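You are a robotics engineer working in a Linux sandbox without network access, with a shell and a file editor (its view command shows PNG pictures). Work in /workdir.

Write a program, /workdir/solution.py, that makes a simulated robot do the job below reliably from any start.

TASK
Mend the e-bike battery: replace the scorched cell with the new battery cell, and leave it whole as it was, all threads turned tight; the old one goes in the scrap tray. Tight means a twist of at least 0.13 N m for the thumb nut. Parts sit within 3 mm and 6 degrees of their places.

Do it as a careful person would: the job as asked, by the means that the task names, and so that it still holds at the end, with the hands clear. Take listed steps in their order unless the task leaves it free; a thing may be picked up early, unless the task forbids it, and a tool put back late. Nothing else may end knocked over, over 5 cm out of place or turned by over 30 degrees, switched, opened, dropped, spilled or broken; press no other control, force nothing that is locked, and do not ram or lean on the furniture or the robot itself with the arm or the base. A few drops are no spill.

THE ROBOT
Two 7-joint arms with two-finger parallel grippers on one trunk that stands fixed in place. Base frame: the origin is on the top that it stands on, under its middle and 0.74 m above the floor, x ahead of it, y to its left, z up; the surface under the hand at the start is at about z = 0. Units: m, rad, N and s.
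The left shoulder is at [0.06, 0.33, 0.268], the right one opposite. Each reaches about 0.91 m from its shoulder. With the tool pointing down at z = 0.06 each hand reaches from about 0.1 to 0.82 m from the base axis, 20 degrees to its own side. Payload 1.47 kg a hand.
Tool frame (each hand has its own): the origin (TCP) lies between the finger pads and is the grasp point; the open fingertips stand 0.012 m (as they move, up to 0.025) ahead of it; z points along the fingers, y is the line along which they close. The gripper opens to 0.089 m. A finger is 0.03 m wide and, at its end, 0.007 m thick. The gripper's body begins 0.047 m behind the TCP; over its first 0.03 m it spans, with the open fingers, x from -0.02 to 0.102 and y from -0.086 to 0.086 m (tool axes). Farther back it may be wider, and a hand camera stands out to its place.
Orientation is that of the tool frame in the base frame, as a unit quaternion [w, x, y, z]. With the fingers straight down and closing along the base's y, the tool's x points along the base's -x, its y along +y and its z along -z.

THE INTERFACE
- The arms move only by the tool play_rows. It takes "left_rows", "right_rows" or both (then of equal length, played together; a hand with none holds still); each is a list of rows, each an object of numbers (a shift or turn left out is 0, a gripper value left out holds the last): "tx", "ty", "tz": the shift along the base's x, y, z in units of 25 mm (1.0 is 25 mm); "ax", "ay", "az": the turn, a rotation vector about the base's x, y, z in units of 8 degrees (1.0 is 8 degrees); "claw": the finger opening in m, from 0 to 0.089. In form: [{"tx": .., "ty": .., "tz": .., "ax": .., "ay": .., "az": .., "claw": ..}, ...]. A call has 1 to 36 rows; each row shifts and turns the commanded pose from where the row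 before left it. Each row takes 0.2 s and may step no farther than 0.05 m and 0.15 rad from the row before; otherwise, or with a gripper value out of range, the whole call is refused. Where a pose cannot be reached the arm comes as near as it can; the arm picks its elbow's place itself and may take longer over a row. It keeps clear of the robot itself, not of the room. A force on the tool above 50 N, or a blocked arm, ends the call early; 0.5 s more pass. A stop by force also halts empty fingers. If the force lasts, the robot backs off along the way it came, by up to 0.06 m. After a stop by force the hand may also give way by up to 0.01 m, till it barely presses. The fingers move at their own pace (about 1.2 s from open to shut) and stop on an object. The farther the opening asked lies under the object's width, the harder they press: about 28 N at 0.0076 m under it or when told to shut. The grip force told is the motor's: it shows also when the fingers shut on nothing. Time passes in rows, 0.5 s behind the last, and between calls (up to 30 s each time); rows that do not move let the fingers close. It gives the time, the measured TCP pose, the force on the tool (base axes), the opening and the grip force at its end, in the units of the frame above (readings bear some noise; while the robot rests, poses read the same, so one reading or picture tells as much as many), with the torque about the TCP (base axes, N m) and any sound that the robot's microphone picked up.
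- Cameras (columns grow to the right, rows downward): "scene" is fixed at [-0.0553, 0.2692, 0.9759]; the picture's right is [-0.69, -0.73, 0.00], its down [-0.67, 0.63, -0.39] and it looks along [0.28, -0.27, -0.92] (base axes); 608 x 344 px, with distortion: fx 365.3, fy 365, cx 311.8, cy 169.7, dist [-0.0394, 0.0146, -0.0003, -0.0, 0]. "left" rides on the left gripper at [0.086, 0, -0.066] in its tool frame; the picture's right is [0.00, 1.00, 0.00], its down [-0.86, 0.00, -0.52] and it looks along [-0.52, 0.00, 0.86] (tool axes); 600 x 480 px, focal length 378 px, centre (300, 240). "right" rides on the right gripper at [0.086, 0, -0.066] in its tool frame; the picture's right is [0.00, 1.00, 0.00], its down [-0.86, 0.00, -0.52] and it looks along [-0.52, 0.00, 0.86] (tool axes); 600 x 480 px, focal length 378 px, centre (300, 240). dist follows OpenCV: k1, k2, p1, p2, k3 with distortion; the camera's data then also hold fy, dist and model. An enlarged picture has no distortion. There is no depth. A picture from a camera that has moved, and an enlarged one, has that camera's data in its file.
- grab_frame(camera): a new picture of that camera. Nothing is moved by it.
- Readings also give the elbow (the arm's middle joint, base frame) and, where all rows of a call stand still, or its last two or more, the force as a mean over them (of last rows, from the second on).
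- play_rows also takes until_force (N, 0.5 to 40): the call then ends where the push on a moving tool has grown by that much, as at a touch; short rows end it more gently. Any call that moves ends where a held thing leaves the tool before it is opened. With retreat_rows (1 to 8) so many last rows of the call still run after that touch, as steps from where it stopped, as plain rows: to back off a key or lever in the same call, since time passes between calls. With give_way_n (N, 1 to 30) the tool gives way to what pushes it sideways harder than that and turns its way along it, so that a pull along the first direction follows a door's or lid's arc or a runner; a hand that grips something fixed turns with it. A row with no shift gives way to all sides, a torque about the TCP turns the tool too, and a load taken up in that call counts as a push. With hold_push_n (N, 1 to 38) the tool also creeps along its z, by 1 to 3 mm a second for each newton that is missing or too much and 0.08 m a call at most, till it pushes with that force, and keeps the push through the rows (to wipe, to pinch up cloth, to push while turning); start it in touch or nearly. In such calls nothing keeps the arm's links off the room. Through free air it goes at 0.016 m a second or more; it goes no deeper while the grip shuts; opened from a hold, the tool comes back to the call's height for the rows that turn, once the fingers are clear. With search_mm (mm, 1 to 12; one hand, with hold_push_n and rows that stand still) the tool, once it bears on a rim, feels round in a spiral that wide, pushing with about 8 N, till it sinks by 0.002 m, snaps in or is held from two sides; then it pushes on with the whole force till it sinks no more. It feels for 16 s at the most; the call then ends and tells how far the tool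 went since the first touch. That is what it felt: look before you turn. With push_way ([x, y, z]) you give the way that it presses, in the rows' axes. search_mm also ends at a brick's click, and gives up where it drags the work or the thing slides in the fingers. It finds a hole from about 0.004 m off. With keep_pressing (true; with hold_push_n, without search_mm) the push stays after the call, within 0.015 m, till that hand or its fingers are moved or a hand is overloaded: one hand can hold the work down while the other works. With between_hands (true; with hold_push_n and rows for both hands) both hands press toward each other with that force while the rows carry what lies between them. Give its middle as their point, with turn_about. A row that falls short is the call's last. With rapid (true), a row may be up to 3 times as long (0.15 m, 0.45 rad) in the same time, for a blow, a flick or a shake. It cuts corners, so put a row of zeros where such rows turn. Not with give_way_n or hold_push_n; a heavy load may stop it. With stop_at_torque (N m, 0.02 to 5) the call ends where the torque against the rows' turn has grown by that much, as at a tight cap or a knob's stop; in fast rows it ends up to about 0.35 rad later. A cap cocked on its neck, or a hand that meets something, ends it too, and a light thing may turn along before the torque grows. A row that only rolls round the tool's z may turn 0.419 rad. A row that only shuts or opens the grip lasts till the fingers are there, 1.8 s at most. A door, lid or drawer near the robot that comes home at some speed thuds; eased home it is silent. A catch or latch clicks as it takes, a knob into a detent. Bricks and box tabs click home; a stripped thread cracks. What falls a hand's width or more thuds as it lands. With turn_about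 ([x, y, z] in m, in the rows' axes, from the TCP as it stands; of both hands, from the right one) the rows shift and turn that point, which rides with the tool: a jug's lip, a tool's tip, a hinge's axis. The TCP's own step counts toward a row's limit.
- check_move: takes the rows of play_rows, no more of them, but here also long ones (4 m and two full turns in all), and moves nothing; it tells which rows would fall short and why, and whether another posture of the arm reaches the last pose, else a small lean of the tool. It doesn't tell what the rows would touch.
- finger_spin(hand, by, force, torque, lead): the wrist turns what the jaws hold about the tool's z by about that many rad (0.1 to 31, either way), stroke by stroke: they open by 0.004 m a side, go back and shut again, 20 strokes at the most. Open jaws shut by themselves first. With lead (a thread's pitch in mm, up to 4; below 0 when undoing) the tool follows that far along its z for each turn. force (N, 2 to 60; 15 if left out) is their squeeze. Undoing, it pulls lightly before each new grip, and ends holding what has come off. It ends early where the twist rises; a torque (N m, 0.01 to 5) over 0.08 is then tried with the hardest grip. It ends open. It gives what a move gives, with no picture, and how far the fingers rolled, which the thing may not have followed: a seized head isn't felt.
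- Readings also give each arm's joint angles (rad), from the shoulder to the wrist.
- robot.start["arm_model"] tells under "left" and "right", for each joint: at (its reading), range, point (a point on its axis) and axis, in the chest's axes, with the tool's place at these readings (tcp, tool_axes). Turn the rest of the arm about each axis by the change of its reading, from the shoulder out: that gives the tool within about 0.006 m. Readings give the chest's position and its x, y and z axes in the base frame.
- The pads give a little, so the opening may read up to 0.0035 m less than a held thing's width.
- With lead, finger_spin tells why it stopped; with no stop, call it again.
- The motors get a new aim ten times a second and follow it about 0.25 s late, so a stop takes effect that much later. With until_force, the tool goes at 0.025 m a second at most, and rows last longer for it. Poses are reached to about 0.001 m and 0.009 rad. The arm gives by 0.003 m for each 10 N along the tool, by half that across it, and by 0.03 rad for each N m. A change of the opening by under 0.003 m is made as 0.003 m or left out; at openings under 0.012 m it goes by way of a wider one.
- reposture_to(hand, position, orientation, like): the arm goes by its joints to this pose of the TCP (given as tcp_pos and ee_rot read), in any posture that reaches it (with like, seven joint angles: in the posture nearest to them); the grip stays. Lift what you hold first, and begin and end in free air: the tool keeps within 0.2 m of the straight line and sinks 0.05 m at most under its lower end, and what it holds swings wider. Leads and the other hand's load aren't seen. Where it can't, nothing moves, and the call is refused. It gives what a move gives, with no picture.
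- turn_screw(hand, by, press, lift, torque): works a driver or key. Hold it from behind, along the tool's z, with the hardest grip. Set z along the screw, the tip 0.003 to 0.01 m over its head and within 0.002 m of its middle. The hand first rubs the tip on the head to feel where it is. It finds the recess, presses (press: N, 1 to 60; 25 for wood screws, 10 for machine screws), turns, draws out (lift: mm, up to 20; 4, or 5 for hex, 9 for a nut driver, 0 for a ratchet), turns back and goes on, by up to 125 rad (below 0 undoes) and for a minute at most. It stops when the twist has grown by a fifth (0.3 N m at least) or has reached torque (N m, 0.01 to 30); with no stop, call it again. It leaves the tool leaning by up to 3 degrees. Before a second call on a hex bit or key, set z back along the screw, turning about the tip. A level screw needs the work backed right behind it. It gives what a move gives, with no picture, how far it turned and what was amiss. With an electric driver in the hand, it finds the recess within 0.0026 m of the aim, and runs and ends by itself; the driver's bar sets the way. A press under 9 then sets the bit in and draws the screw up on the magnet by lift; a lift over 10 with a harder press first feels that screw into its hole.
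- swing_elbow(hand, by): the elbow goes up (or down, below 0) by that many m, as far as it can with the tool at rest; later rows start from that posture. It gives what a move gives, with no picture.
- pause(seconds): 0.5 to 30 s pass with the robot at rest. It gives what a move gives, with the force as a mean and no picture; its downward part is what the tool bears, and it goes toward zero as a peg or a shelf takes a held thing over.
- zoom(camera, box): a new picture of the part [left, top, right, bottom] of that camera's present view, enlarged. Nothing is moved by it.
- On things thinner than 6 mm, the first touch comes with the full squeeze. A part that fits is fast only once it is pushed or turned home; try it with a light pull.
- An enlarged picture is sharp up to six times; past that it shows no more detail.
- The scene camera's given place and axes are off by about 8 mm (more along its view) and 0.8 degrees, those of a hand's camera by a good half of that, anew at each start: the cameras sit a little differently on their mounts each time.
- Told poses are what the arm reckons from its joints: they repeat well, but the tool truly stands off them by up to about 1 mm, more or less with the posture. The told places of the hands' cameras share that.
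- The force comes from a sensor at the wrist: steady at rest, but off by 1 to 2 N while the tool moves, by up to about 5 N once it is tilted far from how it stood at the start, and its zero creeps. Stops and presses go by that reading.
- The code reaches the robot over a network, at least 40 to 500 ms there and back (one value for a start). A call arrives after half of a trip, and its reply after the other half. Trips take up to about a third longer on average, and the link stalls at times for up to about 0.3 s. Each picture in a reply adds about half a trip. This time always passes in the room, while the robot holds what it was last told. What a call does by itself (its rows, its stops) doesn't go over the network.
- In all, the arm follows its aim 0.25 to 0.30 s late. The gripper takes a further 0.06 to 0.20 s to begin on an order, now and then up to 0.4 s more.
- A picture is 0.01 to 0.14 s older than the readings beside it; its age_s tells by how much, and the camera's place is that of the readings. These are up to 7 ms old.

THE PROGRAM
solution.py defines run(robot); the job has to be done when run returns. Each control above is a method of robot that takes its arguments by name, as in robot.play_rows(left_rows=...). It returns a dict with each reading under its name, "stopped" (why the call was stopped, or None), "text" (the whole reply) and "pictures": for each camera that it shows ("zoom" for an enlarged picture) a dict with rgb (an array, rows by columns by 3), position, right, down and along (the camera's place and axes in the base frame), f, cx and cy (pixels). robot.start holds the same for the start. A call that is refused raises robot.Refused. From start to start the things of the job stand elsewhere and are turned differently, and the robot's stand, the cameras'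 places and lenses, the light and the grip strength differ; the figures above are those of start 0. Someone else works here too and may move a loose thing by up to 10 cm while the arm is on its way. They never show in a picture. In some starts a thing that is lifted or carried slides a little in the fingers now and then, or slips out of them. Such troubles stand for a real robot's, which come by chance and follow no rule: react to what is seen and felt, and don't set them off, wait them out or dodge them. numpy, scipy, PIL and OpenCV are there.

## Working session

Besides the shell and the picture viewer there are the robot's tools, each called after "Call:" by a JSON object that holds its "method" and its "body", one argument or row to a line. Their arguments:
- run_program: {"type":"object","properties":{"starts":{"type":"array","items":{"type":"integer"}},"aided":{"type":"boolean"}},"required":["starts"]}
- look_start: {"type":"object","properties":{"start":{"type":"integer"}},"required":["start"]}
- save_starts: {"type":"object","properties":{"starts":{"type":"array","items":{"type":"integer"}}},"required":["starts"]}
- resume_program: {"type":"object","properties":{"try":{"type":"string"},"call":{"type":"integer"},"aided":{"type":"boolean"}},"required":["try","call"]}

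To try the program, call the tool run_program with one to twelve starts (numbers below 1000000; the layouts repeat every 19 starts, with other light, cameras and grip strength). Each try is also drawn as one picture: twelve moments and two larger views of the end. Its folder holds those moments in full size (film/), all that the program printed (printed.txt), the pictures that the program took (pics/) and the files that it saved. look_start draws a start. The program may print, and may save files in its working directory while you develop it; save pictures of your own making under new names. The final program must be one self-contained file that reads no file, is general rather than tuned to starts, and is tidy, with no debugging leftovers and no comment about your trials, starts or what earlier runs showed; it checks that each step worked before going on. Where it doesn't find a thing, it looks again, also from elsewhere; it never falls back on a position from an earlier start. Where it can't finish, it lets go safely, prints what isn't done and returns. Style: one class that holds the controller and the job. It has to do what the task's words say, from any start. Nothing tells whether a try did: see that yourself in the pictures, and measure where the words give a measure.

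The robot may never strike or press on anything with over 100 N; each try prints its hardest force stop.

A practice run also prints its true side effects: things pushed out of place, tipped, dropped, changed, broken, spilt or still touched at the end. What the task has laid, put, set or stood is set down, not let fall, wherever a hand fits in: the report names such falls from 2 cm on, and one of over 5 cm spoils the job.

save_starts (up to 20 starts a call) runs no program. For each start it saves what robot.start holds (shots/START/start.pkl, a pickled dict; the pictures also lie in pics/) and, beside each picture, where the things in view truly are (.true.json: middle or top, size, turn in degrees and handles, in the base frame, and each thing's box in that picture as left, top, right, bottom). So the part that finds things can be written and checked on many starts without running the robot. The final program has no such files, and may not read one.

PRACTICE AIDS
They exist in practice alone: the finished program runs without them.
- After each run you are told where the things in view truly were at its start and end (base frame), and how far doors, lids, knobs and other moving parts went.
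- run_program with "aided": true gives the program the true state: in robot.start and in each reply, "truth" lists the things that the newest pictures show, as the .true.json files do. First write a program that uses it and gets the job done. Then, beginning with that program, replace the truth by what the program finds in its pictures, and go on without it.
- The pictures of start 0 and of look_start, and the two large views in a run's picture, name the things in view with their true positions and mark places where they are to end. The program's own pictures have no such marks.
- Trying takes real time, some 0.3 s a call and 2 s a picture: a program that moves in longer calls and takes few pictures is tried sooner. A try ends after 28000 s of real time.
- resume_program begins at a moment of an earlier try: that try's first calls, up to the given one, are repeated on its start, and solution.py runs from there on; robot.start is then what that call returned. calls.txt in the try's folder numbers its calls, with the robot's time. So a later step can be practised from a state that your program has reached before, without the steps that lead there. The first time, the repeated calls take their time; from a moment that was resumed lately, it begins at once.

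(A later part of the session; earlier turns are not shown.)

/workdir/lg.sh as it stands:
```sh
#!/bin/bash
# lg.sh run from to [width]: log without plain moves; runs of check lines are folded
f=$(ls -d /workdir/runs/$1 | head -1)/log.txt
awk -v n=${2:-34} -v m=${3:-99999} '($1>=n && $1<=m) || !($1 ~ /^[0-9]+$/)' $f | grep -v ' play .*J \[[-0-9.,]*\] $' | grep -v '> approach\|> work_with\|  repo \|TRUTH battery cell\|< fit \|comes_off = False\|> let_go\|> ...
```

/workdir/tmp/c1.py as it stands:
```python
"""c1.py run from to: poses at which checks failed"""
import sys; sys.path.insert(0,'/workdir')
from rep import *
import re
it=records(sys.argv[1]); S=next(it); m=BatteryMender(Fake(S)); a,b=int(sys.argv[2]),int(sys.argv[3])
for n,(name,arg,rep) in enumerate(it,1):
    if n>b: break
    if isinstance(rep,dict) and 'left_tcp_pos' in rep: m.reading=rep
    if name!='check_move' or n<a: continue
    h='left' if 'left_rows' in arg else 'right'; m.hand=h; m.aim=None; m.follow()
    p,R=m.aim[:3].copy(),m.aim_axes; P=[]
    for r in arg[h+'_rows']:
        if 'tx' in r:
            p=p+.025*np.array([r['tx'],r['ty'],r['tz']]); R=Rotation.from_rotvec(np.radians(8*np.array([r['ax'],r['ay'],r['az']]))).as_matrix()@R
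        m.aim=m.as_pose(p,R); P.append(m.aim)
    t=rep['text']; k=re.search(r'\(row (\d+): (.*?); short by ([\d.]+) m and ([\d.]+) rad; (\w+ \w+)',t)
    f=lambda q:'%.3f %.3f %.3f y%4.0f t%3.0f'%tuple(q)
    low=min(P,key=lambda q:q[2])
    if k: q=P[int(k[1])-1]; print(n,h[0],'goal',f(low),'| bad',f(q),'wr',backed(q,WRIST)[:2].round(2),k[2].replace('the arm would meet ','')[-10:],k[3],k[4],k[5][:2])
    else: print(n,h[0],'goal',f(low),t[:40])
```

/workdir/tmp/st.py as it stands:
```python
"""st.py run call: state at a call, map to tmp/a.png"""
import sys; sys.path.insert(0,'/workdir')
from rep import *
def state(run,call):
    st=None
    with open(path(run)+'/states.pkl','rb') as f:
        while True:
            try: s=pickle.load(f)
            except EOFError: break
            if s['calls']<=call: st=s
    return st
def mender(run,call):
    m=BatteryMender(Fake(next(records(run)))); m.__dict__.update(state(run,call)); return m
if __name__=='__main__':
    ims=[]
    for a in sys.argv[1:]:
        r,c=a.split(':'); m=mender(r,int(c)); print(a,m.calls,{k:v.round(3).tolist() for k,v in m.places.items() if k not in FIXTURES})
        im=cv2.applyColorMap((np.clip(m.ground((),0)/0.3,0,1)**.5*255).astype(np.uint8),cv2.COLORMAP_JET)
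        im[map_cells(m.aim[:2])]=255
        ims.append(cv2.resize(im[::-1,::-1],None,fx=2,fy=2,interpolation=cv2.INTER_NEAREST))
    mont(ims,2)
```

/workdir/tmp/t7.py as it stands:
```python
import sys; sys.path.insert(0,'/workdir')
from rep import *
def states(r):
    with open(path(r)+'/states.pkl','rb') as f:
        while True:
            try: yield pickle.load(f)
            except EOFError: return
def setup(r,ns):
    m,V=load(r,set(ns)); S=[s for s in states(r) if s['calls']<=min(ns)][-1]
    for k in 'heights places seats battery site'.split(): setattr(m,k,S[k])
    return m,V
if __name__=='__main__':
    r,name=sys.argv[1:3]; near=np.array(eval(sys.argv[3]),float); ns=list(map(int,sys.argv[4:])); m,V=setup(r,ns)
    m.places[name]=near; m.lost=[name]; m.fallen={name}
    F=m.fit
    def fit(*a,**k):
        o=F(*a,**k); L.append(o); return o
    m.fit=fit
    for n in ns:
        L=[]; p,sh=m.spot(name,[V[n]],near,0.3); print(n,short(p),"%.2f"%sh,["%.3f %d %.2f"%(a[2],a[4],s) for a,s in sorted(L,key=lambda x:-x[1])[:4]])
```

View /workdir/tmp/a.png

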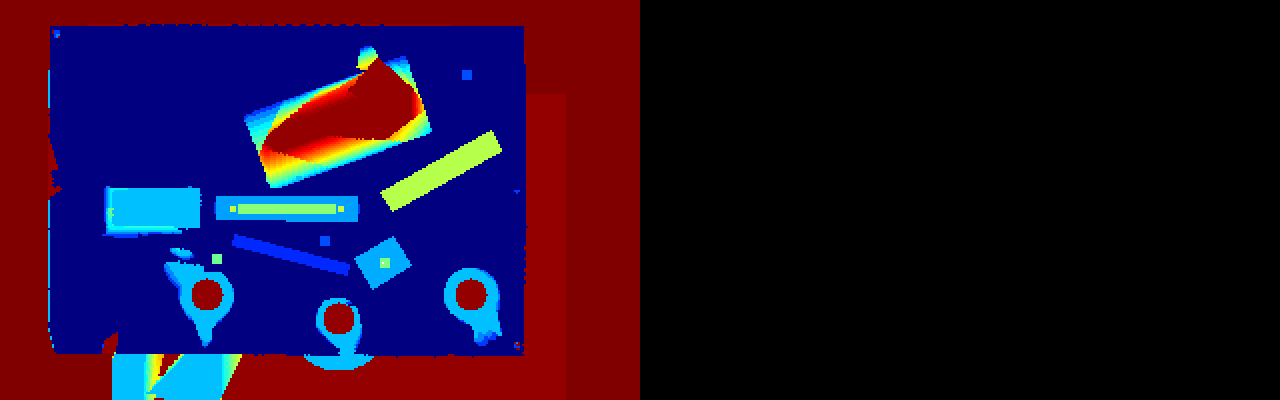

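```bash
cd /workdir && cat res.py; cat tmp/g1.py; cat tmp/m2.py; ./lg.sh 042_start218 1 9999 200 | grep -n 'pick new cell' -A12 | head -60
```

```text
"""res.py RUN CALL [body.py]: solution that restores the state of a run after a call and goes on (or runs the body)"""
import sys,pickle,zlib,base64,os,importlib,glob
sys.path.insert(0,'/workdir')
run,call=sys.argv[1],int(sys.argv[2])
d=sorted(glob.glob('/workdir/runs/%s'%run))[0]
KEYS='heights places seats lost battery site lens_error table_tone hand aim aim_axes held'.split()
if os.path.exists(d+'/states.pkl'):
    st=None
    with open(d+'/states.pkl','rb') as f:
        while True:
            try: s=pickle.load(f)
            except EOFError: break
            if s['calls']<=call: st=s
    print('state at call',st['calls'],'step',st['step'])
    if st['calls']!=call: print('!!! resume at',st['calls'])
else:
    import rep,dev025
    m=dev025.Dev(rep.Replay(d,call),'/workdir/tmp/log.txt'); n=[0]; att=m.attempt
    def attempt(step,tries=5):
        n[0]+=1; return att(step,tries)
    m.attempt=attempt
    try: m.run()
    except rep.Stop: pass
    st={k:getattr(m,k) for k in KEYS}; st.update(step=n[0]-1,calls=call); print('replayed to step',st['step'])
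import numpy as np
def plain(v):
    if isinstance(v,np.ndarray): return ('A',v.dtype.str,v.shape,v.tobytes())
    if isinstance(v,np.generic): return v.item()
    if isinstance(v,dict): return {k:plain(x) for k,x in v.items()}
    if isinstance(v,list): return [plain(x) for x in v]
    return v
blob=base64.b64encode(zlib.compress(pickle.dumps(plain(st)))).decode()
body=open(sys.argv[3]).read() if sys.argv[3:] else 'm.run()\n'
open('/workdir/tmp/x.py','w').write('''
import base64, zlib
def unplain(v):
    if isinstance(v, tuple) and v[:1] == ('A',): return np.frombuffer(v[3], v[1]).reshape(v[2]).copy()
    if isinstance(v, dict): return {k: unplain(x) for k, x in v.items()}
    if isinstance(v, list): return [unplain(x) for x in v]
    return v
def run(robot):
    m = Dev(Recorder(robot, open('rec.pkl', 'wb')))
    st = unplain(pickle.loads(zlib.decompress(base64.b64decode(%r))))
    m.skip = st.pop('step'); m.__dict__.update(st); m.follow()
    try:
%s
    except Exception:
        traceback.print_exc(file=m.log); print('CRASH', traceback.format_exc()[-300:])
    m.say('END'); m.log.flush()
'''%(blob,''.join('        '+l+'\n' for l in body.splitlines())))
os.system('cd /workdir && ./build.sh dev ../tmp/x.py')
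import sys; sys.path.insert(0,'/workdir'); sys.path.insert(0,'/workdir/tmp')
from st import *
run,call,name=sys.argv[1],int(sys.argv[2]),sys.argv[3]
m=mender(run,call); m.hand='right'; m.held=None
if len(sys.argv)>4: m.places[name]=np.array(eval(sys.argv[4]),float)
p=m.places[name]; print(p)
g=m.ground((name,),0); i,j=map_cells(p[:2])
np.set_printoptions(linewidth=250)
print((g[i-14:i+34,j-2:j+3].max(axis=1)*1000).astype(int))
for op in (0.03,):
  hull=m.hull(op)
  for tilt in range(-30,46,5):
    best=[]
    for aside in (0,0.005,0.009,0.012):
        res=[]
        for gr, in [x for x in m.upright_grips(name,(tilt or 1e-6,),(aside,))]:
            res.append((max(m.floor(backed(gr,d),hull,g)-backed(gr,d)[2] for d in (0,0.02,0.04,0.08)),round(wrap(gr[3]))))
        best.append('%.3f@%d'%min(res))
    print(tilt,best)
"""m2.py run:call[:name=x,y,z,yaw,tilt] ...: go on with the mock from a recorded state"""
import sys; sys.path.insert(0,'/workdir'); sys.path.insert(0,'/workdir/tmp')
from mock import *
from t7 import states
for a in sys.argv[1:]:
    r,n,*more=a.split(':'); s=[s for s in states(r) if s['calls']<=int(n)][-1]; step=s.pop('step'); s.pop('calls')
    s['posts']={h:np.array(next(records(r))['arm_model'][h]['point'][0][:2]) for h in LENS_PLACE}
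    m=Mock(s,True); m.lost=[]; k=[0]
    for e in more: name,v=e.split('='); m.places[name]=np.array(eval(v),float)
    if m.held: m.w=m.held['width']; m.held.setdefault('on_rim',False)
    def attempt(f,tries=1):
        k[0]+=1
        if k[0]==step+1:
            try:
                if m.held: m.put_aside()
                f()
            except RuntimeError as e: print('   FAILED',e)
    m.attempt=attempt; t=time.time(); print('==',a); m.run(); print('%.0fs'%(time.time()-t))
91: 182 425.1 > pick new cell ~ 0.042
92- 184 427.4 check: right row 14: the arm would meet the robot's body; short by 0.004 m and 0.0 rad; another posture of the arm reaches the last pose)
93-   ...72 checks
94- 265 457.5 < approach = [[0.1762 0.2813 0.1469 -217.8291 -15.], [0.1681 0.2877 0.1082 -217.8291 -15.], [0.1599 0.294 0.0696 -217.8291 -15.], [0.1599 0.294 0.0776 -217.8291 -15.], [0.1701 0.2861 0.1259
95- 266 457.5 TRUTH contact rail [0.135, 0.109, 0.005] -62.0 0
96- 266 457.5 < spot new cell [<view 266>] [0.1472 0.3039 0.035 -180. 0.] 0.14 = [0.1479 0.3042 0.035 -180. 0.] 
97- 274 466.6 > seat ~ 0.008
98- 277 467.7 INJECT new cell 1 of 13
99- 279 471.5 < approach RAISED the new cell slipped out of the fingers
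100- 279 471.5 < seat RAISED the new cell slipped out of the fingers
101- 279 471.5 < fit_new_cell RAISED the new cell slipped out of the fingers
102- 279 471.5 > recover
103- 282 474.1 < spot new cell [<view 282>] [0.2014 0.24 0.0916 -237.41 0.0257] 0.3 = [0.1574 0.2953 0.035 -180. 0.] 
--
106: 282 474.1 > pick new cell ~ 0.042
107- 286 477.1 check: right row 16: the arm would meet the robot's body; short by 0.04 m and 0.0 rad; another posture of the arm reaches the last pose)
108-   ...4 checks
109- 291 480.8 < approach = [[0.176 0.2803 0.1469 -218.8573 -15.], [0.1679 0.2868 0.1082 -218.8573 -15.], [0.1599 0.2933 0.0696 -218.8573 -15.], [0.1599 0.2933 0.0776 -218.8573 -15.], [0.1699 0.2852 0.125
110- 292 480.8 < spot new cell [<view 292>] [0.1574 0.2953 0.035 -180. 0.] 0.14 = [0.1579 0.2957 0.035 -180. 0.] 
111- 300 490.2 > seat ~ 0.008
112- 304 494.8 < approach = [[0.2739 0.1391 0.1796 -269.9046 -15.], [0.2739 0.1391 0.0773 -269.9046 -15.]] 
113- 304 494.8 > measure_load
114- 305 494.8 < sunk <view 305> [0.2733 0.1416 0.145 -269.9717 0.1885] = 0.0005 
115- 307 502.3 play 30 {'until_force': 3.0} aim [0.2739 0.1391 0.0593 -269.9046 -15.] at [0.2745, 0.1391, 0.0779] w 0.0204 g 27.8 F [0.2, 0.2, 1.2] J [1.0,0.3,0.2,2.3,0.2,0.4,2.5] !! stopped in row 28: to
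116- 307 502.3 < touch_down [0.2739 0.1391 0.0773 -269.9046 -15.] = 0.0005514 
117- 309 504.7 > cell_in_seat new cell
118- 309 504.7 > inspect_row
```

```bash
cd /workdir && python tmp/c1.py 049_start256 190 300 | grep -v 't 45\|t-45\|t 30' | head -70
```

```text
192 r goal 0.152 0.306 0.069 y-158 t-15 | bad 0.162 0.310 0.108 y-158 t-15 wr [0.23 0.34] bot's body 0.005 0.0 an
193 r goal 0.152 0.306 0.069 y-158 t-15 | bad 0.162 0.310 0.108 y-158 t-15 wr [0.23 0.34] bot's body 0.005 0.0 an
194 r goal 0.153 0.306 0.069 y-173 t-15 | bad 0.163 0.307 0.108 y-173 t-15 wr [0.23 0.32] bot's body 0.004 0.0 an
195 r goal 0.153 0.306 0.069 y-173 t-15 | bad 0.163 0.307 0.108 y-173 t-15 wr [0.23 0.32] bot's body 0.004 0.0 an
196 r goal 0.153 0.305 0.069 y-188 t-15 | bad 0.153 0.305 0.069 y-188 t-15 wr [0.22 0.3 ] bot's body 0.039 0.0 an
197 r goal 0.153 0.305 0.069 y-188 t-15 | bad 0.153 0.305 0.069 y-188 t-15 wr [0.22 0.3 ] bot's body 0.039 0.0 an
198 r goal 0.152 0.304 0.069 y-203 t-15 | bad 0.152 0.304 0.069 y-203 t-15 wr [0.22 0.28] bot's body 0.029 0.0 an
199 r goal 0.152 0.304 0.069 y-203 t-15 | bad 0.152 0.304 0.069 y-203 t-15 wr [0.22 0.28] bot's body 0.029 0.0 an
200 r goal 0.152 0.303 0.069 y-218 t-15 | bad 0.152 0.303 0.069 y-218 t-15 wr [0.21 0.26] bot's body 0.042 0.0 an
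201 r goal 0.152 0.303 0.069 y-218 t-15 | bad 0.152 0.303 0.069 y-218 t-15 wr [0.21 0.26] bot's body 0.042 0.0 an
202 r goal 0.151 0.303 0.069 y-233 t-15 | bad 0.158 0.295 0.108 y-233 t-15 wr [0.2  0.24] bot's body 0.005 0.0 an
203 r goal 0.151 0.303 0.069 y-233 t-15 | bad 0.158 0.295 0.108 y-233 t-15 wr [0.2  0.24] bot's body 0.005 0.0 an
204 r goal 0.156 0.306 0.068 y-173 t-30 | bad 0.156 0.306 0.068 y-173 t-30 wr [0.29 0.32] bot's body 0.036 0.0 an
205 r goal 0.156 0.306 0.068 y-173 t-30 | bad 0.156 0.306 0.068 y-173 t-30 wr [0.29 0.32] bot's body 0.035 0.0 an
206 r goal 0.153 0.301 0.068 y-233 t-30 | bad 0.153 0.301 0.068 y-233 t-30 wr [0.23 0.19] bot's body 0.041 0.0 an
207 r goal 0.153 0.301 0.068 y-233 t-30 | bad 0.153 0.301 0.068 y-233 t-30 wr [0.23 0.19] bot's body 0.041 0.0 an
208 r goal 0.152 0.300 0.068 y-248 t-30 | bad 0.159 0.281 0.103 y-248 t-30 wr [0.21 0.16] bot's body 0.005 0.0 an
209 r goal 0.152 0.300 0.068 y-248 t-30 | bad 0.159 0.281 0.103 y-248 t-30 wr [0.21 0.16] bot's body 0.005 0.0 an
219 r goal 0.157 0.308 0.069 y-158 t-15 | bad 0.167 0.312 0.108 y-158 t-15 wr [0.23 0.34] bot's body 0.004 0.0 an
220 r goal 0.157 0.308 0.069 y-158 t-15 | bad 0.167 0.312 0.108 y-158 t-15 wr [0.23 0.34] bot's body 0.004 0.0 an
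221 r goal 0.158 0.306 0.069 y-173 t-15 | bad 0.158 0.306 0.069 y-173 t-15 wr [0.23 0.31] bot's body 0.04 0.0 an
222 r goal 0.158 0.306 0.069 y-173 t-15 | bad 0.158 0.306 0.069 y-173 t-15 wr [0.23 0.31] bot's body 0.042 0.0 an
223 r goal 0.156 0.300 0.069 y-218 t-15 | bad 0.156 0.300 0.069 y-218 t-15 wr [0.21 0.26] bot's body 0.032 0.0 an
224 r goal 0.156 0.300 0.069 y-218 t-15 | bad 0.156 0.300 0.069 y-218 t-15 wr [0.21 0.26] bot's body 0.032 0.0 an
225 r goal 0.154 0.299 0.069 y-233 t-15 | bad 0.161 0.290 0.108 y-233 t-15 wr [0.2  0.23] bot's body 0.004 0.0 an
226 r goal 0.154 0.299 0.069 y-233 t-15 | bad 0.161 0.290 0.108 y-233 t-15 wr [0.2  0.23] bot's body 0.004 0.0 an
227 r goal 0.160 0.307 0.068 y-173 t-30 | bad 0.160 0.307 0.068 y-173 t-30 wr [0.29 0.32] bot's body 0.026 0.0 an
228 r goal 0.160 0.307 0.068 y-173 t-30 | bad 0.160 0.307 0.068 y-173 t-30 wr [0.29 0.32] bot's body 0.026 0.0 an
229 r goal 0.156 0.296 0.068 y-233 t-30 | bad 0.156 0.296 0.068 y-233 t-30 wr [0.24 0.19] bot's body 0.034 0.0 an
230 r goal 0.156 0.296 0.068 y-233 t-30 | bad 0.156 0.296 0.068 y-233 t-30 wr [0.24 0.19] bot's body 0.034 0.0 an
231 r goal 0.154 0.295 0.068 y-248 t-30 | bad 0.154 0.295 0.068 y-248 t-30 wr [0.2  0.17] bot's body 0.042 0.0 an
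232 r goal 0.154 0.295 0.068 y-248 t-30 | bad 0.154 0.295 0.068 y-248 t-30 wr [0.2  0.17] bot's body 0.042 0.0 an
248 r goal 0.161 0.310 0.070 y-158 t-15 | bad 0.161 0.310 0.070 y-158 t-15 wr [0.23 0.34] bot's body 0.04 0.0 an
249 r goal 0.161 0.310 0.070 y-158 t-15 | bad 0.170 0.313 0.108 y-158 t-15 wr [0.24 0.34] bot's body 0.004 0.0 an
250 r goal 0.161 0.306 0.070 y-173 t-15 | bad 0.161 0.306 0.070 y-173 t-15 wr [0.23 0.31] bot's body 0.029 0.0 an
251 r goal 0.161 0.306 0.070 y-173 t-15 | bad 0.161 0.306 0.070 y-173 t-15 wr [0.23 0.31] bot's body 0.031 0.0 an
252 r goal 0.159 0.298 0.070 y-218 t-15 | bad 0.159 0.298 0.070 y-218 t-15 wr [0.21 0.25] bot's body 0.017 0.0 an
253 r goal 0.159 0.298 0.070 y-218 t-15 | bad 0.159 0.298 0.070 y-218 t-15 wr [0.21 0.25] bot's body 0.017 0.0 an
254 r goal 0.157 0.295 0.070 y-233 t-15 | bad 0.157 0.295 0.070 y-233 t-15 wr [0.2  0.24] bot's body 0.042 0.0 an
255 r goal 0.157 0.295 0.070 y-233 t-15 | bad 0.157 0.295 0.070 y-233 t-15 wr [0.2  0.24] bot's body 0.041 0.0 an
256 r goal 0.154 0.294 0.070 y-248 t-15 | bad 0.158 0.284 0.108 y-248 t-15 wr [0.18 0.22] bot's body 0.004 0.0 an
257 r goal 0.154 0.294 0.070 y-248 t-15 | bad 0.158 0.284 0.108 y-248 t-15 wr [0.18 0.22] bot's body 0.004 0.0 an
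258 r goal 0.164 0.307 0.068 y-173 t-30 | bad 0.164 0.307 0.068 y-173 t-30 wr [0.3  0.32] bot's body 0.017 0.0 an
259 r goal 0.164 0.307 0.068 y-173 t-30 | bad 0.164 0.307 0.068 y-173 t-30 wr [0.3  0.32] bot's body 0.019 0.0 an
260 r goal 0.158 0.293 0.068 y-233 t-30 | bad 0.158 0.293 0.068 y-233 t-30 wr [0.24 0.18] bot's body 0.026 0.0 an
261 r goal 0.158 0.293 0.068 y-233 t-30 | bad 0.158 0.293 0.068 y-233 t-30 wr [0.24 0.18] bot's body 0.026 0.0 an
262 r goal 0.155 0.291 0.068 y-248 t-30 | bad 0.155 0.291 0.068 y-248 t-30 wr [0.21 0.17] bot's body 0.04 0.0 an
263 r goal 0.155 0.291 0.068 y-248 t-30 | bad 0.155 0.291 0.068 y-248 t-30 wr [0.21 0.17] bot's body 0.041 0.0 an
276 r goal 0.163 0.311 0.070 y-158 t-15 | bad 0.163 0.311 0.070 y-158 t-15 wr [0.23 0.34] bot's body 0.04 0.0 an
277 r goal 0.163 0.311 0.070 y-158 t-15 | bad 0.163 0.311 0.070 y-158 t-15 wr [0.23 0.34] bot's body 0.041 0.0 an
278 r goal 0.164 0.307 0.070 y-173 t-15 | bad 0.164 0.307 0.070 y-173 t-15 wr [0.23 0.32] bot's body 0.02 0.0 an
279 r goal 0.164 0.307 0.070 y-173 t-15 | bad 0.164 0.307 0.070 y-173 t-15 wr [0.23 0.32] bot's body 0.02 0.0 an
280 r goal 0.161 0.296 0.070 y-218 t-15 | bad 0.161 0.296 0.070 y-218 t-15 wr [0.22 0.25] bot's body 0.005 0.0 an
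281 r goal 0.161 0.296 0.070 y-218 t-15 | bad 0.161 0.296 0.070 y-218 t-15 wr [0.22 0.25] bot's body 0.006 0.0 an
282 r goal 0.158 0.293 0.070 y-233 t-15 | bad 0.158 0.293 0.070 y-233 t-15 wr [0.2  0.24] bot's body 0.034 0.0 an
283 r goal 0.158 0.293 0.070 y-233 t-15 | bad 0.158 0.293 0.070 y-233 t-15 wr [0.2  0.24] bot's body 0.034 0.0 an
284 r goal 0.155 0.291 0.070 y-248 t-15 | bad 0.159 0.281 0.108 y-248 t-15 wr [0.19 0.22] bot's body 0.004 0.0 an
285 r goal 0.155 0.291 0.070 y-248 t-15 | bad 0.159 0.281 0.108 y-248 t-15 wr [0.19 0.22] bot's body 0.004 0.0 an
288 r goal 0.167 0.307 0.068 y-173 t-30 | bad 0.167 0.307 0.068 y-173 t-30 wr [0.3  0.32] bot's body 0.014 0.0 an
289 r goal 0.167 0.307 0.068 y-173 t-30 | bad 0.167 0.307 0.068 y-173 t-30 wr [0.3  0.32] bot's body 0.014 0.0 an
290 r goal 0.160 0.291 0.068 y-233 t-30 | bad 0.160 0.291 0.068 y-233 t-30 wr [0.24 0.18] bot's body 0.021 0.0 an
291 r goal 0.160 0.291 0.068 y-233 t-30 | bad 0.160 0.291 0.068 y-233 t-30 wr [0.24 0.18] bot's body 0.02 0.0 an
292 r goal 0.156 0.288 0.068 y-248 t-30 | bad 0.156 0.288 0.068 y-248 t-30 wr [0.21 0.16] bot's body 0.036 0.0 an
293 r goal 0.156 0.288 0.068 y-248 t-30 | bad 0.156 0.288 0.068 y-248 t-30 wr [0.21 0.16] bot's body 0.036 0.0 an
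294 r goal 0.152 0.287 0.068 y-263 t-30 | bad 0.154 0.267 0.103 y-263 t-30 wr [0.17 0.13] bot's body 0.004 0.0 an
295 r goal 0.152 0.287 0.068 y-263 t-30 | bad 0.154 0.267 0.103 y-263 t-30 wr [0.17 0.13] bot's body 0.004 0.0 an
```

```bash
cd /workdir && grep -h 'refused' runs/04[0-9]_*/log.txt runs/03[0-9]_*/log.txt | grep 'work_with RAISED' | wc -l; grep -l 'work_with RAISED' runs/*/log.txt; grep -n 'work_with RAISED' -B5 -A8 runs/042_start218/log.txt | cut -c1-280; sed -n '835,846p' runs/049_start256/log.txt | cut -c1-280
```

```text
3
runs/039_start199/log.txt
runs/039_start201/log.txt
runs/042_start218/log.txt
runs/049_start256/log.txt
700- 398  658.5    play 1  aim [  0.38  -0.33  0.38 -180.   0. ] at [0.3799, -0.33, 0.3799] w 0.0312 g 0.1 F [-0.2, 0.3, 0.8] J [0.0,-0.5,-0.0,2.1,-0.0,1.6,0.0] 
701- 398  658.5    > approach ~ [second nut]
702- 398  658.5   < pick = False 
703- 398  658.5   > work_with left
704- 399  659.7    repo 0 {'position': [0.38, -0.33, 0.38], 'like': [0.0, -0.5, 0.0, 2.1, 0.0, 1.5, 0.0]} aim [  0.38  -0.33  0.38 -180.   0. ] at [0.3799, -0.3299, 0.3799] w 0.0312 g 0.1 F [-0.3, 0.3, 0.8] J [0.0,-0.5,-0.0,2.1,-0.0,1.6,0.0] 
705: 400  659.7   < work_with RAISED reposture_to was refused: it found no way there; nothing moved
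706- 400  659.7  < fetch RAISED reposture_to was refused: it found no way there; nothing moved
707- 400  659.7 < put_on RAISED reposture_to was refused: it found no way there; nothing moved
708- 400  659.7 > recover
709- 401  661.2  play 1  aim [  0.4079  0.4567  0.5601 -159.8512  -0.0601] at [0.4078, 0.4569, 0.56] w 0.0504 g 0.0 F [-0.2, -0.1, -0.2] J [1.5,0.1,-2.0,1.1,0.1,2.1,-0.1] 
710- 402  662.1  play 1  aim [  0.4079  0.4567  0.5601 -159.8512  -0.0601] at [0.408, 0.457, 0.56] w 0.0504 g 0.0 F [-0.2, 0.0, -0.6] J [1.5,0.1,-2.0,1.1,0.1,2.1,-0.1] 
711- 402  662.1 > put_on second nut
712- 402  662.1  > fetch second nut 0
713- 402  662.1   > work_with right
 656  672.9 < fit_new_cell RAISED reposture_to was refused: it found no way there; nothing moved
 656  672.9 > recover
 657  674.3  play 1  aim [  0.4085  0.4572  0.5596 -159.9641  -0.0399] at [0.4085, 0.4572, 0.5596] w 0.0888 g 0.1 F [0.3, -0.2, 0.4] J [1.5,0.1,-2.0,1.1,0.1,2.1,-0.1] 
 658  675.4  play 1  aim [  0.4085  0.4572  0.5596 -159.9641  -0.0399] at [0.4085, 0.4572, 0.5596] w 0.0888 g 0.1 F [0.4, -0.1, 0.5] J [1.5,0.1,-2.0,1.1,0.1,2.1,-0.1] 
 658  675.4 > fit_new_cell
 658  675.4  > fetch new cell 0
 658  675.4   > work_with right
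 659  678.6    repo 0 {'position': [0.38, 0.33, 0.38], 'like': [0.0, -0.5, 0.0, 2.1, 0.0, 1.5, 0.0]} aim [  0.4085  0.4572  0.5596 -159.9641  -0.0399] at [0.38, 0.3305, 0.3797] w 0.0888 g 0.0 F [0.8, -0.2, 0.7] J [0.0,-0.5,0.0,2.1,-0.0,1.6,-0.0] 
 660  682.0    repo 0 {'position': [0.408, 0.457, 0.56], 'like': [1.75, -0.1, -2.1, 0.9, 0.0, 2.25, 0.0]} aim [  0.38  0.33  0.38 -180.   0. ] at [0.4081, 0.4575, 0.5597] w 0.0888 g 0.0 F [0.5, 0.4, 0.3] J [1.5,0.1,-2.0,1.1,0.1,2.1,-0.1] 
 661  683.0    repo 0 {'position': [0.38, -0.33, 0.38], 'like': [0.0, -0.5, 0.0, 2.1, 0.0, 1.5, 0.0]} aim [  0.3795  -0.3303  0.3796 -180.    0.  ] at [0.3795, -0.3303, 0.3796] w 0.0312 g 0.0 F [-0.9, 0.6, 0.1] J [0.0,-0.5,-0.0,2.1,-0.0,1.6,0.0] 
 661  683.0   > pick new cell ~ 0.042
 662  684.3    play 1  aim [  0.38  -0.33  0.38 -180.   0. ] at [0.3795, -0.3303, 0.3795] w 0.0424 g 0.2 F [-1.0, 0.6, 0.2] J [0.0,-0.5,-0.0,2.1,-0.0,1.6,0.0] 
```

```bash
cd /workdir && ./lg.sh 049_start262 300 1000 230 | grep -v TRUTH | head -150
```

```text
 301 591.8 > screw_on second nut
 302 591.8 > seat ~ 0.007
 303 591.8 check: right row 13: the arm is stretched; short by 0.022 m and 0.017 rad; another posture of the arm reaches the last pose)
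   ...131 checks
 449 645.2 < screw_on = False (5.9s)
 449 645.2 > put_aside
 449 645.2 > put ~
 451 649.6 < approach = [[0.33 -0.03 0.0475 -104.9247 0.], [0.33 -0.03 0.0275 -104.9247 0.], [0.33 -0.03 0.1075 -104.9247 0.], [0.33 -0.03 0.0275 -104.9247 0.]] (0.5s)
 452 651.8 play 10 {'until_force': 3.0} aim [0.33 -0.03 0.0095 -104.9247 0.] at [0.3296, -0.0301, 0.0277] w 0.0202 g 27.8 F [-0.1, -0.1, 1.0] J [1.3,0.6,-0.6,1.9,-2.6,-0.8,2.2] !! stopped in row 7: touch
 452 651.8 < touch_down [0.33 -0.03 0.0275 -104.9247 0.] = 0.0002 
 455 654.4 < spot second nut [<view 455>] [0.3296 -0.0301 0.0062 -105.1144 0.] 0.14 = [[0.3297 -0.0298 0.006 -105.1144 0.], 1] 
 455 654.4 > fetch second nut 0
 455 654.4 > pick second nut ~ 0.04
 458 658.0 < approach = [[0.3297 -0.0298 0.1075 -101.9355 0.], [0.3297 -0.0298 0.0675 -101.9355 0.], [0.3297 -0.0298 0.0275 -101.9355 0.], [0.3297 -0.0298 0.0495 -101.9355 0.], [0.3297 -0.0298 0.0495 -101.9355 0.]] 
 459 658.0 < spot second nut [<view 459>] [0.3297 -0.0298 0.006 -105.1144 0.] 0.14 = [[0.3296 -0.0296 0.006 -180. 0.], 1] 
 467 668.0 > screw_on second nut
 468 668.0 > seat ~ 0.007
 469 668.0 check: right row 12: the arm is stretched; short by 0.024 m and 0.07 rad; another posture of the arm reaches the last pose)
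   ...125 checks
 596 675.4 < screw_on = False (5.0s)
 596 675.4 > put_aside
 596 675.4 > put ~
 598 709.3 < approach = [[0.33 -0.04 0.0475 -104.9247 0.], [0.33 -0.04 0.0275 -104.9247 0.], [0.33 -0.04 0.1075 -104.9247 0.], [0.33 -0.04 0.0275 -104.9247 0.]] 
 599 711.5 play 10 {'until_force': 3.0} aim [0.33 -0.04 0.0095 -104.9247 0.] at [0.3298, -0.0398, 0.028] w 0.0202 g 27.6 F [-0.1, 0.1, 1.4] J [1.2,0.6,-0.5,1.9,-2.7,-0.7,2.3] !! stopped in row 7: touch
 599 711.5 < touch_down [0.33 -0.04 0.0275 -104.9247 0.] = 0.0005 
 602 714.1 < spot second nut [<view 602>] [0.3298 -0.0398 0.0065 -105.1144 0.] 0.14 = [[0.3301 -0.0397 0.006 -180. 0.], 1] 
 602 714.1 > fetch second nut 0
 602 714.1 > pick second nut ~ 0.04
 605 717.7 < approach = [[0.3301 -0.0397 0.1075 -102.941 0.], [0.3301 -0.0397 0.0675 -102.941 0.], [0.3301 -0.0397 0.0275 -102.941 0.], [0.3301 -0.0397 0.0495 -102.941 0.], [0.3301 -0.0397 0.0495 -102.941 0.]] 
 606 717.7 < spot second nut [<view 606>] [0.3301 -0.0397 0.006 -180. 0.] 0.14 = [[0.33 -0.0398 0.006 -180. 0.], 1] 
 614 728.1 > screw_on second nut
 615 728.1 > seat ~ 0.007
 616 728.1 check: right row 12: the arm is stretched; short by 0.024 m and 0.017 rad; another posture of the arm reaches the last pose)
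   ...125 checks
 743 744.8 < screw_on = False (4.9s)
 743 744.8 > put_aside
 743 744.8 > put ~
 745 769.1 < approach = [[0.33 -0.04 0.0475 -104.9247 0.], [0.33 -0.04 0.0275 -104.9247 0.], [0.33 -0.04 0.1075 -104.9247 0.], [0.33 -0.04 0.0275 -104.9247 0.]] 
 746 771.3 play 10 {'until_force': 3.0} aim [0.33 -0.04 0.0095 -104.9247 0.] at [0.3301, -0.0399, 0.0284] w 0.0194 g 27.9 F [-0.1, 0.1, 1.1] J [1.2,0.6,-0.5,1.9,-2.7,-0.7,2.3] !! stopped in row 7: touch
 746 771.3 < touch_down [0.33 -0.04 0.0275 -104.9247 0.] = 0.0009 
 749 773.9 < spot second nut [<view 749>] [0.3301 -0.0399 0.0069 -104.9537 0.] 0.14 = [[0.3302 -0.0398 0.006 -180. 0.], 1] 
 749 773.9 < put_on RAISED the second nut cannot be brought to its place
 749 773.9 > recover
 751 776.7 > put_on second nut
 751 776.7 > fetch second nut 0
 751 776.7 > pick second nut ~ 0.04
 754 780.4 < approach = [[0.3302 -0.0398 0.1075 -102.9595 0.], [0.3302 -0.0398 0.0675 -102.9595 0.], [0.3302 -0.0398 0.0275 -102.9595 0.], [0.3302 -0.0398 0.0495 -102.9595 0.], [0.3302 -0.0398 0.0495 -102.9595 0.]] 
 755 780.4 < spot second nut [<view 755>] [0.3302 -0.0398 0.006 -180. 0.] 0.14 = [[0.33 -0.0397 0.006 -180. 0.], 1] 
 763 790.4 > screw_on second nut
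 764 790.4 > seat ~ 0.007
 765 790.4 check: right row 12: the arm is stretched; short by 0.023 m and 0.052 rad; another posture of the arm reaches the last pose)
   ...125 checks
 892 799.7 < screw_on = False (4.6s)
 892 799.7 > put_aside
 892 799.7 > put ~
 894 831.0 < approach = [[0.33 -0.04 0.0475 -104.9247 0.], [0.33 -0.04 0.0275 -104.9247 0.], [0.33 -0.04 0.1075 -104.9247 0.], [0.33 -0.04 0.0275 -104.9247 0.]] 
 895 833.2 play 10 {'until_force': 3.0} aim [0.33 -0.04 0.0095 -104.9247 0.] at [0.3299, -0.0402, 0.0272] w 0.0194 g 27.9 F [-0.4, 0.0, 1.4] J [1.2,0.6,-0.5,1.9,-2.7,-0.7,2.3] !! stopped in row 7: touch
 895 833.2 < touch_down [0.33 -0.04 0.0275 -104.9247 0.] = -0.0003 
 898 835.8 < spot second nut [<view 898>] [0.3299 -0.0402 0.0057 -104.9537 0.] 0.14 = [[0.3302 -0.0396 0.006 -180. 0.], 0.9773] 
 898 835.8 > fetch second nut 0
 898 835.8 > pick second nut ~ 0.04
 901 839.4 < approach = [[0.3302 -0.0396 0.1075 -102.9403 0.], [0.3302 -0.0396 0.0675 -102.9403 0.], [0.3302 -0.0396 0.0275 -102.9403 0.], [0.3302 -0.0396 0.0495 -102.9403 0.], [0.3302 -0.0396 0.0495 -102.9403 0.]] 
 902 839.4 < spot second nut [<view 902>] [0.3302 -0.0396 0.006 -180. 0.] 0.14 = [[0.3301 -0.0396 0.006 -180. 0.], 1] 
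 910 849.5 > screw_on second nut
 911 849.5 > seat ~ 0.007
 912 849.5 check: right row 12: joint 6 at its end (1 is at the shoulder); short by 0.023 m and 0.017 rad; another posture of the arm reaches the last pose)
   ...87 checks
Traceback (most recent call last):
 File "solution.py", line 1634, in run
 m.run()
 ~~~~~^^
 File "solution.py", line 1499, in run
 trouble = self.attempt(step)
 File "solution.py", line 1592, in attempt
 try: return super().attempt(once)
 ~~~~~~~~~~~~~~~^^^^^^
 File "solution.py", line 1483, in attempt
 step()
 ~~~~^^
 File "solution.py", line 1587, in once
 try: step()
 ~~~~^^
 File "solution.py", line 1496, in <lambda>
 *((f'put the {name} back on', lambda name=name: self.put_on(name))
 ~~~~~~~~~~~^^^^^^
 File "solution.py", line 1616, in f
 r = getattr(BatteryMender, name)(self, *a, **k)
 File "solution.py", line 1451, in put_on
 self.bring(name, lambda: self.screw_on(name))
 ~~~~~~~~~~^^^^^^^^^^^^^^^^^^^^^^^^^^^^^^^^^^^
 File "solution.py", line 1385, in bring
 if self.grip_suits() and deliver():
 ~~~~~~~^^
 File "solution.py", line 1451, in <lambda>
 self.bring(name, lambda: self.screw_on(name))
 ~~~~~~~~~~~~~^^^^^^
 File "solution.py", line 1647, in flipping
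 return _screw_on(self, name)
 File "solution.py", line 1616, in f
 r = getattr(BatteryMender, name)(self, *a, **k)
 File "solution.py", line 1331, in screw_on
 work = self.seat(self.stroke_works(self.seats[name]), THREAD_LENGTH + 0.0025)
 File "solution.py", line 1616, in f
 r = getattr(BatteryMender, name)(self, *a, **k)
 File "solution.py", line 1224, in seat
 work = self.approach(works, self.parts_on_battery(), self.held['opening'])
 File "solution.py", line 1616, in f
 r = getattr(BatteryMender, name)(self, *a, **k)
 File "solution.py", line 953, in approach
 verdict = self.reachable(path)
 File "solution.py", line 917, in reachable
 text = self.call('check_move', **{self.hand + '_rows': rows})['text']
 ~~~~~~~~~^^^^^^^^^^^^^^^^^^^^^^^^^^^^^^^^^^^^^^^^^^^^^
 File "solution.py", line 1560, in call
 if self.calls > LIMIT: raise MemoryError('too many calls')
 ^^^^^^^^^^^^^^^^^^^^^^^^^^^^^^^^^^^
MemoryError: too many calls
```

```bash
cd /workdir && ./lg.sh 049_start266 290 1000 230 | grep -v TRUTH | head -120
```

```text
 291 566.7 < approach = [[0.32 0.22 0.0475 -89.9232 0.], [0.32 0.22 0.0275 -89.9232 0.], [0.32 0.22 0.1075 -89.9232 0.], [0.32 0.22 0.0275 -89.9232 0.]] (1.0s)
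 292 568.9 play 10 {'until_force': 3.0} aim [0.32 0.22 0.0095 -89.9232 0.] at [0.3208, 0.2198, 0.0279] w 0.0203 g 28.3 F [0.9, 0.0, 0.9] J [1.0,0.7,0.2,1.6,-0.2,0.8,-0.3] !! stopped in row 7: touch
 292 568.9 < touch_down [0.32 0.22 0.0275 -89.9232 0.] = 0.0004 
 295 572.4 < spot second nut [<view 295>] [0.3208 0.2197 0.0064 -89.6758 0.] 0.14 = [[0.3211 0.2207 0.006 0. 0.], 1] 
 295 572.4 > pick second nut ~ 0.04
 298 577.6 < approach = [[0.3097 0.2525 0.104 -70.3645 -25.], [0.3154 0.2366 0.0677 -70.3645 -25.], [0.3211 0.2207 0.0315 -70.3645 -25.], [0.3211 0.2207 0.0395 -70.3645 -25.], [0.314 0.2406 0.0848 -70.3645 -25.]] 
 299 577.6 < spot second nut [<view 299>] [0.3211 0.2207 0.006 0. 0.] 0.14 = [[0.3207 0.2206 0.006 0. 0.], 0.7955] 
 307 588.5 > tip_over second nut
 307 588.5 > put ~
 309 595.7 play 36 aim [0.4958 -0.41 0.05 -179.9232 47.] at [0.2745, -0.0787, 0.0815] w 0.0 g 21.3 F [1.1, 0.7, 0.1] J [1.3,-0.2,-0.4,2.8,-0.5,0.6,1.6] !! heard: thud | stopped in row 27: the held thing left the tool; the commande
 309 595.7 < approach RAISED the second nut slipped out of the fingers
 309 595.7 < put RAISED the second nut slipped out of the fingers
 309 595.7 < tip_over RAISED the second nut slipped out of the fingers
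 309 595.7 < turn_over RAISED the second nut slipped out of the fingers
 309 595.7 < put_on RAISED the second nut slipped out of the fingers
 309 595.7 > recover
 312 598.6 < spot second nut [<view 312>] [0.289 -0.0822 0.0608 -193.3683 35.8452] 0.3 = [[0.358 -0.0831 0.006 -180. 0.], 0.9773] 
 312 598.6 > put_on second nut
 312 598.6 > fetch second nut 0
 312 598.6 > pick second nut ~ 0.04
 318 607.2 < approach = [[0.3552 -0.1127 0.1078 -275.3613 -15.], [0.3562 -0.1024 0.0692 -275.3613 -15.], [0.3571 -0.0921 0.0305 -275.3613 -15.], [0.3571 -0.0921 0.0385 -275.3613 -15.], [0.3559 -0.105 0.0868 -275.3613 -15.]] 
 319 607.2 < spot second nut [<view 319>] [0.358 -0.0831 0.006 -180. 0.] 0.14 = [[0.3566 -0.0891 0.006 -180. 0.], 0.9318] 
 321 609.7 < approach = [[0.3545 -0.1097 0.1078 -275.9147 -15.], [0.3555 -0.0994 0.0692 -275.9147 -15.], [0.3566 -0.0891 0.0305 -275.9147 -15.], [0.3566 -0.0891 0.0385 -275.9147 -15.], [0.3553 -0.102 0.0868 -275.9147 -15.]] 
 322 609.7 < spot second nut [<view 322>] [0.3566 -0.0891 0.006 -180. 0.] 0.14 = [[0.3563 -0.0888 0.006 -180. 0.], 0.9545] 
 329 617.7 paus 0 {'seconds': 0.5} aim [0.3563 -0.0888 0.0305 -275.9147 -15.] at [0.357, -0.0873, 0.0349] w 0.0165 g 27.5 F [0.5, -0.1, 6.8] J [0.7,0.1,-0.0,2.7,0.7,0.3,1.7] 
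 331 620.0 paus 0 {'seconds': 0.5} aim [0.357 -0.0873 0.0429 -275.9244 -15.2303] at [0.3555, -0.0876, 0.039] w 0.0165 g 27.6 F [1.3, 0.6, -0.6] J [0.7,0.1,-0.0,2.7,0.7,0.3,1.7] 
 332 621.4 > put_aside
 332 621.4 > put ~
 334 627.6 < approach = [[0.3087 -0.1808 0.0549 -149.9232 -15.2303], [0.3087 -0.1808 0.0349 -149.9232 -15.2303], [0.3268 -0.1702 0.1121 -149.9232 -15.2303], [0.3087 -0.1808 0.0349 -149.9232 -15.2303]] (0.9s)
 335 630.0 play 10 {'until_force': 3.0} aim [0.3087 -0.1808 0.0169 -149.9232 -15.2303] at [0.3089, -0.1809, 0.0348] w 0.0165 g 28.4 F [1.2, 0.1, 0.3] J [0.7,0.0,-0.2,2.7,0.0,0.8,0.0] !! stopped in row 7: touch
 335 630.0 < touch_down [0.3087 -0.1808 0.0349 -149.9232 -15.2303] = -9.704e-05 
 338 632.6 < spot second nut [<view 338>] [0.3102 -0.1802 0.0059 -149.9159 0.] 0.14 = [[0.3074 -0.1811 0.006 -180. 0.], 0.8182] 
 338 632.6 > fetch second nut 0
 338 632.6 > pick second nut ~ 0.04
 341 637.1 < approach = [[0.3074 -0.1811 0.1075 -193.953 0.], [0.3074 -0.1811 0.0675 -193.953 0.], [0.3074 -0.1811 0.0275 -193.953 0.], [0.3074 -0.1811 0.0275 -103.953 0.], [0.3074 -0.1811 0.0495 -103.953 0.], [0.3074 -0.1811 0.04
 342 637.1 < spot second nut [<view 342>] [0.3074 -0.1811 0.006 -180. 0.] 0.14 = [[0.3068 -0.1841 0.006 -180. 0.], 1] 
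 352 650.5 > screw_on second nut
 353 650.5 > seat ~ 0.007
 355 653.0 play 32 aim [0.2246 0.2171 0.1445 -16.7462 0.] at [0.2989, -0.1679, 0.0689] w 0.0 g 22.5 F [1.5, 0.4, -0.6] J [0.8,-0.3,-0.2,2.9,-0.1,0.6,-0.9] !! stopped in row 5: the held thing left the tool; the commanded pose is no
 355 653.0 < approach RAISED the second nut slipped out of the fingers
 355 653.0 < seat RAISED the second nut slipped out of the fingers
 355 653.0 < screw_on RAISED the second nut slipped out of the fingers
 355 653.0 < put_on RAISED the second nut slipped out of the fingers
 355 653.0 > recover
 358 655.8 < spot second nut [<view 358>] [0.2989 -0.168 0.0474 -88.3795 -0.1598] 0.3 = [[0.3298 -0.1935 0.006 0. 0.], 1] 
 358 655.8 > put_on second nut
 358 655.8 > fetch second nut 0
 358 655.8 > pick second nut ~ 0.04
 361 661.8 < approach = [[0.3298 -0.1935 0.1075 -183.1615 0.], [0.3298 -0.1935 0.0675 -183.1615 0.], [0.3298 -0.1935 0.0275 -183.1615 0.], [0.3298 -0.1935 0.0275 -93.1615 0.], [0.3298 -0.1935 0.0495 -93.1615 0.], [0.3298 -0.1935 0
 362 661.8 < spot second nut [<view 362>] [0.3298 -0.1935 0.006 0. 0.] 0.14 = [[0.3341 -0.1975 0.006 0. 0.], 1] 
 372 675.1 > screw_on second nut
 373 675.1 > seat ~ 0.007
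 375 683.2 < approach = [[0.2246 0.2171 0.1445 -16.7462 0.], [0.2246 0.2171 0.1145 -16.7462 0.], [0.2246 0.2171 0.1145 -196.7462 0.], [0.2246 0.2171 0.1445 -196.7462 0.]] 
 375 683.2 > measure_load
 378 687.1 play 12 {'until_force': 3.0} aim [0.2246 0.2171 0.0965 -16.7462 0.] at [0.2253, 0.2171, 0.1146] w 0.0197 g 28.3 F [1.3, 0.5, 0.4] J [1.2,0.5,0.1,1.8,-0.1,0.9,-1.5] !! stopped in row 10: touch
 378 687.1 < touch_down [0.2246 0.2171 0.1145 -16.7462 0.] = 9.994e-05 
 379 688.9 > turn_over second nut
 379 688.9 > put_aside
 379 688.9 > put ~
 381 695.2 < approach = [[0.32 0.22 0.0475 -119.9232 0.], [0.32 0.22 0.0275 -119.9232 0.], [0.32 0.22 0.1075 -119.9232 0.], [0.32 0.22 0.0275 -119.9232 0.]] (0.8s)
 382 697.5 play 10 {'until_force': 3.0} aim [0.32 0.22 0.0095 -119.9232 0.] at [0.3208, 0.2199, 0.0272] w 0.0197 g 28.2 F [1.4, 0.7, 0.3] J [1.3,0.7,-0.2,1.6,0.2,0.8,-0.0] !! stopped in row 8: touch
 382 697.5 < touch_down [0.32 0.22 0.0275 -119.9232 0.] = -0.0003001 
 385 700.3 < spot second nut [<view 385>] [0.3208 0.22 0.0057 -119.4871 0.] 0.14 = [[0.3224 0.2227 0.006 -180. 0.], 1] 
 385 700.3 > pick second nut ~ 0.04
 387 701.6 check: right row 9: the arm is stretched; short by 0.004 m and 0.105 rad; another posture of the arm reaches the last pose)
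   ...2 checks
 390 707.5 < approach = [[0.2966 0.2446 0.104 -40.3926 -25.], [0.3095 0.2337 0.0677 -40.3926 -25.], [0.3224 0.2227 0.0315 -40.3926 -25.], [0.3224 0.2227 0.0395 -40.3926 -25.], [0.3063 0.2364 0.0848 -40.3926 -25.]] (0.5s)
 391 707.5 < spot second nut [<view 391>] [0.3224 0.2227 0.006 -180. 0.] 0.14 = [[0.3147 0.2253 0.006 -180. 0.], 0.8182] 
 394 718.2 < approach = [[0.3178 0.1917 0.104 -264.6362 -25.], [0.3163 0.2085 0.0677 -264.6362 -25.], [0.3147 0.2253 0.0315 -264.6362 -25.], [0.3147 0.2253 0.0395 -264.6362 -25.], [0.3167 0.2043 0.0848 -264.6362 -25.]] (0.5s)
 395 718.2 < spot second nut [<view 395>] [0.3147 0.2253 0.006 -180. 0.] 0.14 = [[0.3209 0.2116 0.006 -180. 0.], 0.8864] 
 397 726.9 < approach = [[0.3097 0.2435 0.104 -70.7193 -25.], [0.3153 0.2275 0.0677 -70.7193 -25.], [0.3209 0.2116 0.0315 -70.7193 -25.], [0.3209 0.2116 0.0395 -70.7193 -25.], [0.3139 0.2315 0.0848 -70.7193 -25.]] (0.6s)
 398 726.9 < spot second nut [<view 398>] [0.3209 0.2116 0.006 -180. 0.] 0.14 = [[0.3183 0.226 0.006 -180. 0.], 0.75] 
 400 730.0 < approach = [[0.3067 0.2578 0.104 -69.9142 -25.], [0.3125 0.2419 0.0677 -69.9142 -25.], [0.3183 0.226 0.0315 -69.9142 -25.], [0.3183 0.226 0.0395 -69.9142 -25.], [0.311 0.2459 0.0848 -69.9142 -25.]] 
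 401 730.0 < spot second nut [<view 401>] [0.3183 0.226 0.006 -180. 0.] 0.14 = [[0.3183 0.2271 0.006 -180. 0.], 0.7045] 
 409 741.0 > tip_over second nut
 409 741.0 > put ~
 412 756.2 < approach = [[0.4958 -0.41 0.05 -179.9232 47.], [0.4958 -0.41 0.03 -179.9232 47.], [0.4958 -0.41 0.11 -179.9232 47.], [0.4958 -0.41 0.03 -179.9232 47.]] (1.0s)
 413 758.5 play 10 {'until_force': 3.0} aim [0.4958 -0.41 0.012 -179.9232 47.] at [0.4956, -0.4105, 0.0283] w 0.0203 g 27.5 F [1.2, 1.0, 1.1] J [-2.5,-1.0,2.2,2.7,-0.6,-1.3,0.7] !! stopped in row 8: touch
 413 758.5 < touch_down [0.4958 -0.41 0.03 -179.9232 47.] = -0.00172 
 416 760.9 < spot second nut [<view 416>] [0.5198 -0.4106 0.006 -180.2559 0.] 0.14 = [[0.5163 -0.4095 0.006 -180. 0.], 0.7273] 
 416 760.9 > pick second nut ~ 0.04
 418 764.5 < approach = [[0.38 -0.33 0.36 -180. 0.]] 
 422 775.7 < approach = [[0.5163 -0.4095 0.1075 -180.3077 0.], [0.5163 -0.4095 0.0675 -180.3077 0.], [0.5163 -0.4095 0.0275 -180.3077 0.], [0.5163 -0.4095 0.0495 -180.3077 0.], [0.5163 -0.4095 0.0495 -180.3077 0.]] 
 423 775.7 < spot second nut [<view 423>] [0.5163 -0.4095 0.006 -180. 0.] 0.14 = [[0.5148 -0.4097 0.006 -180. 0.], 0.8182] 
 431 785.2 > tip_over second nut
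 431 785.2 > put ~
 435 790.8 < approach = [[0.5348 -0.3841 0.05 -164.9232 47.], [0.5348 -0.3841 0.03 -164.9232 47.], [0.5348 -0.3841 0.11 -164.9232 47.], [0.5348 -0.3841 0.03 -164.9232 47.]] (0.6s)
 436 793.0 play 10 {'until_force': 3.0} aim [0.5348 -0.3841 0.012 -164.9232 47.] at [0.5352, -0.3841, 0.028] w 0.0209 g 27.5 F [1.0, 1.3, 0.8] J [-0.3,0.3,0.1,2.4,2.4,0.5,-2.8] !! stopped in row 8: touch
 436 793.0 < touch_down [0.5348 -0.3841 0.03 -164.9232 47.] = -0.00202 
 439 795.5 < spot second nut [<view 439>] [0.5504 -0.38 0.006 -164.9659 0.] 0.14 = [[0.5415 -0.3828 0.006 -180. 0.], 1] 
 439 795.5 < screw_on = False (6.4s)
 439 795.5 > fetch second nut 0
 439 795.5 > pick second nut ~ 0.04
 442 801.5 < approach = [[0.5415 -0.3828 0.1075 -231.2539 0.], [0.5415 -0.3828 0.0675 -231.2539 0.], [0.5415 -0.3828 0.0275 -231.2539 0.], [0.5415 -0.3828 0.0275 -141.2539 0.], [0.5415 -0.3828 0.0495 -141.2539 0.], [0.5415 -0.3828
 443 801.5 < spot second nut [<view 443>] [0.5415 -0.3828 0.006 -180. 0.] 0.14 = [[0.5408 -0.3842 0.006 -180. 0.], 1] 
 453 815.0 > screw_on second nut
 454 815.0 > seat ~ 0.007
 455 815.0 check: right row 2: joint 6, 7 at its end (1 is at the shoulder); short by 0.024 m and 0.349 rad; another posture of the arm reaches the last 
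   ...137 checks
Traceback (most recent call last):
 File "solution.py", line 1634, in run
 m.run()
 ~~~~~^^
 File "solution.py", line 1499, in run
 trouble = self.attempt(step)
 File "solution.py", line 1592, in attempt
 try: return super().attempt(once)
 ~~~~~~~~~~~~~~~^^^^^^
 File "solution.py", line 1483, in attempt
 step()
 ~~~~^^
 File "solution.py", line 1587, in once
 try: step()
 ~~~~^^
 File "solution.py", line 1496, in <lambda>
 *((f'put the {name} back on', lambda name=name: self.put_on(name))
 ~~~~~~~~~~~^^^^^^
 File "solution.py", line 1616, in f
 r = getattr(BatteryMender, name)(self, *a, **k)
 File "solution.py", line 1451, in put_on
```

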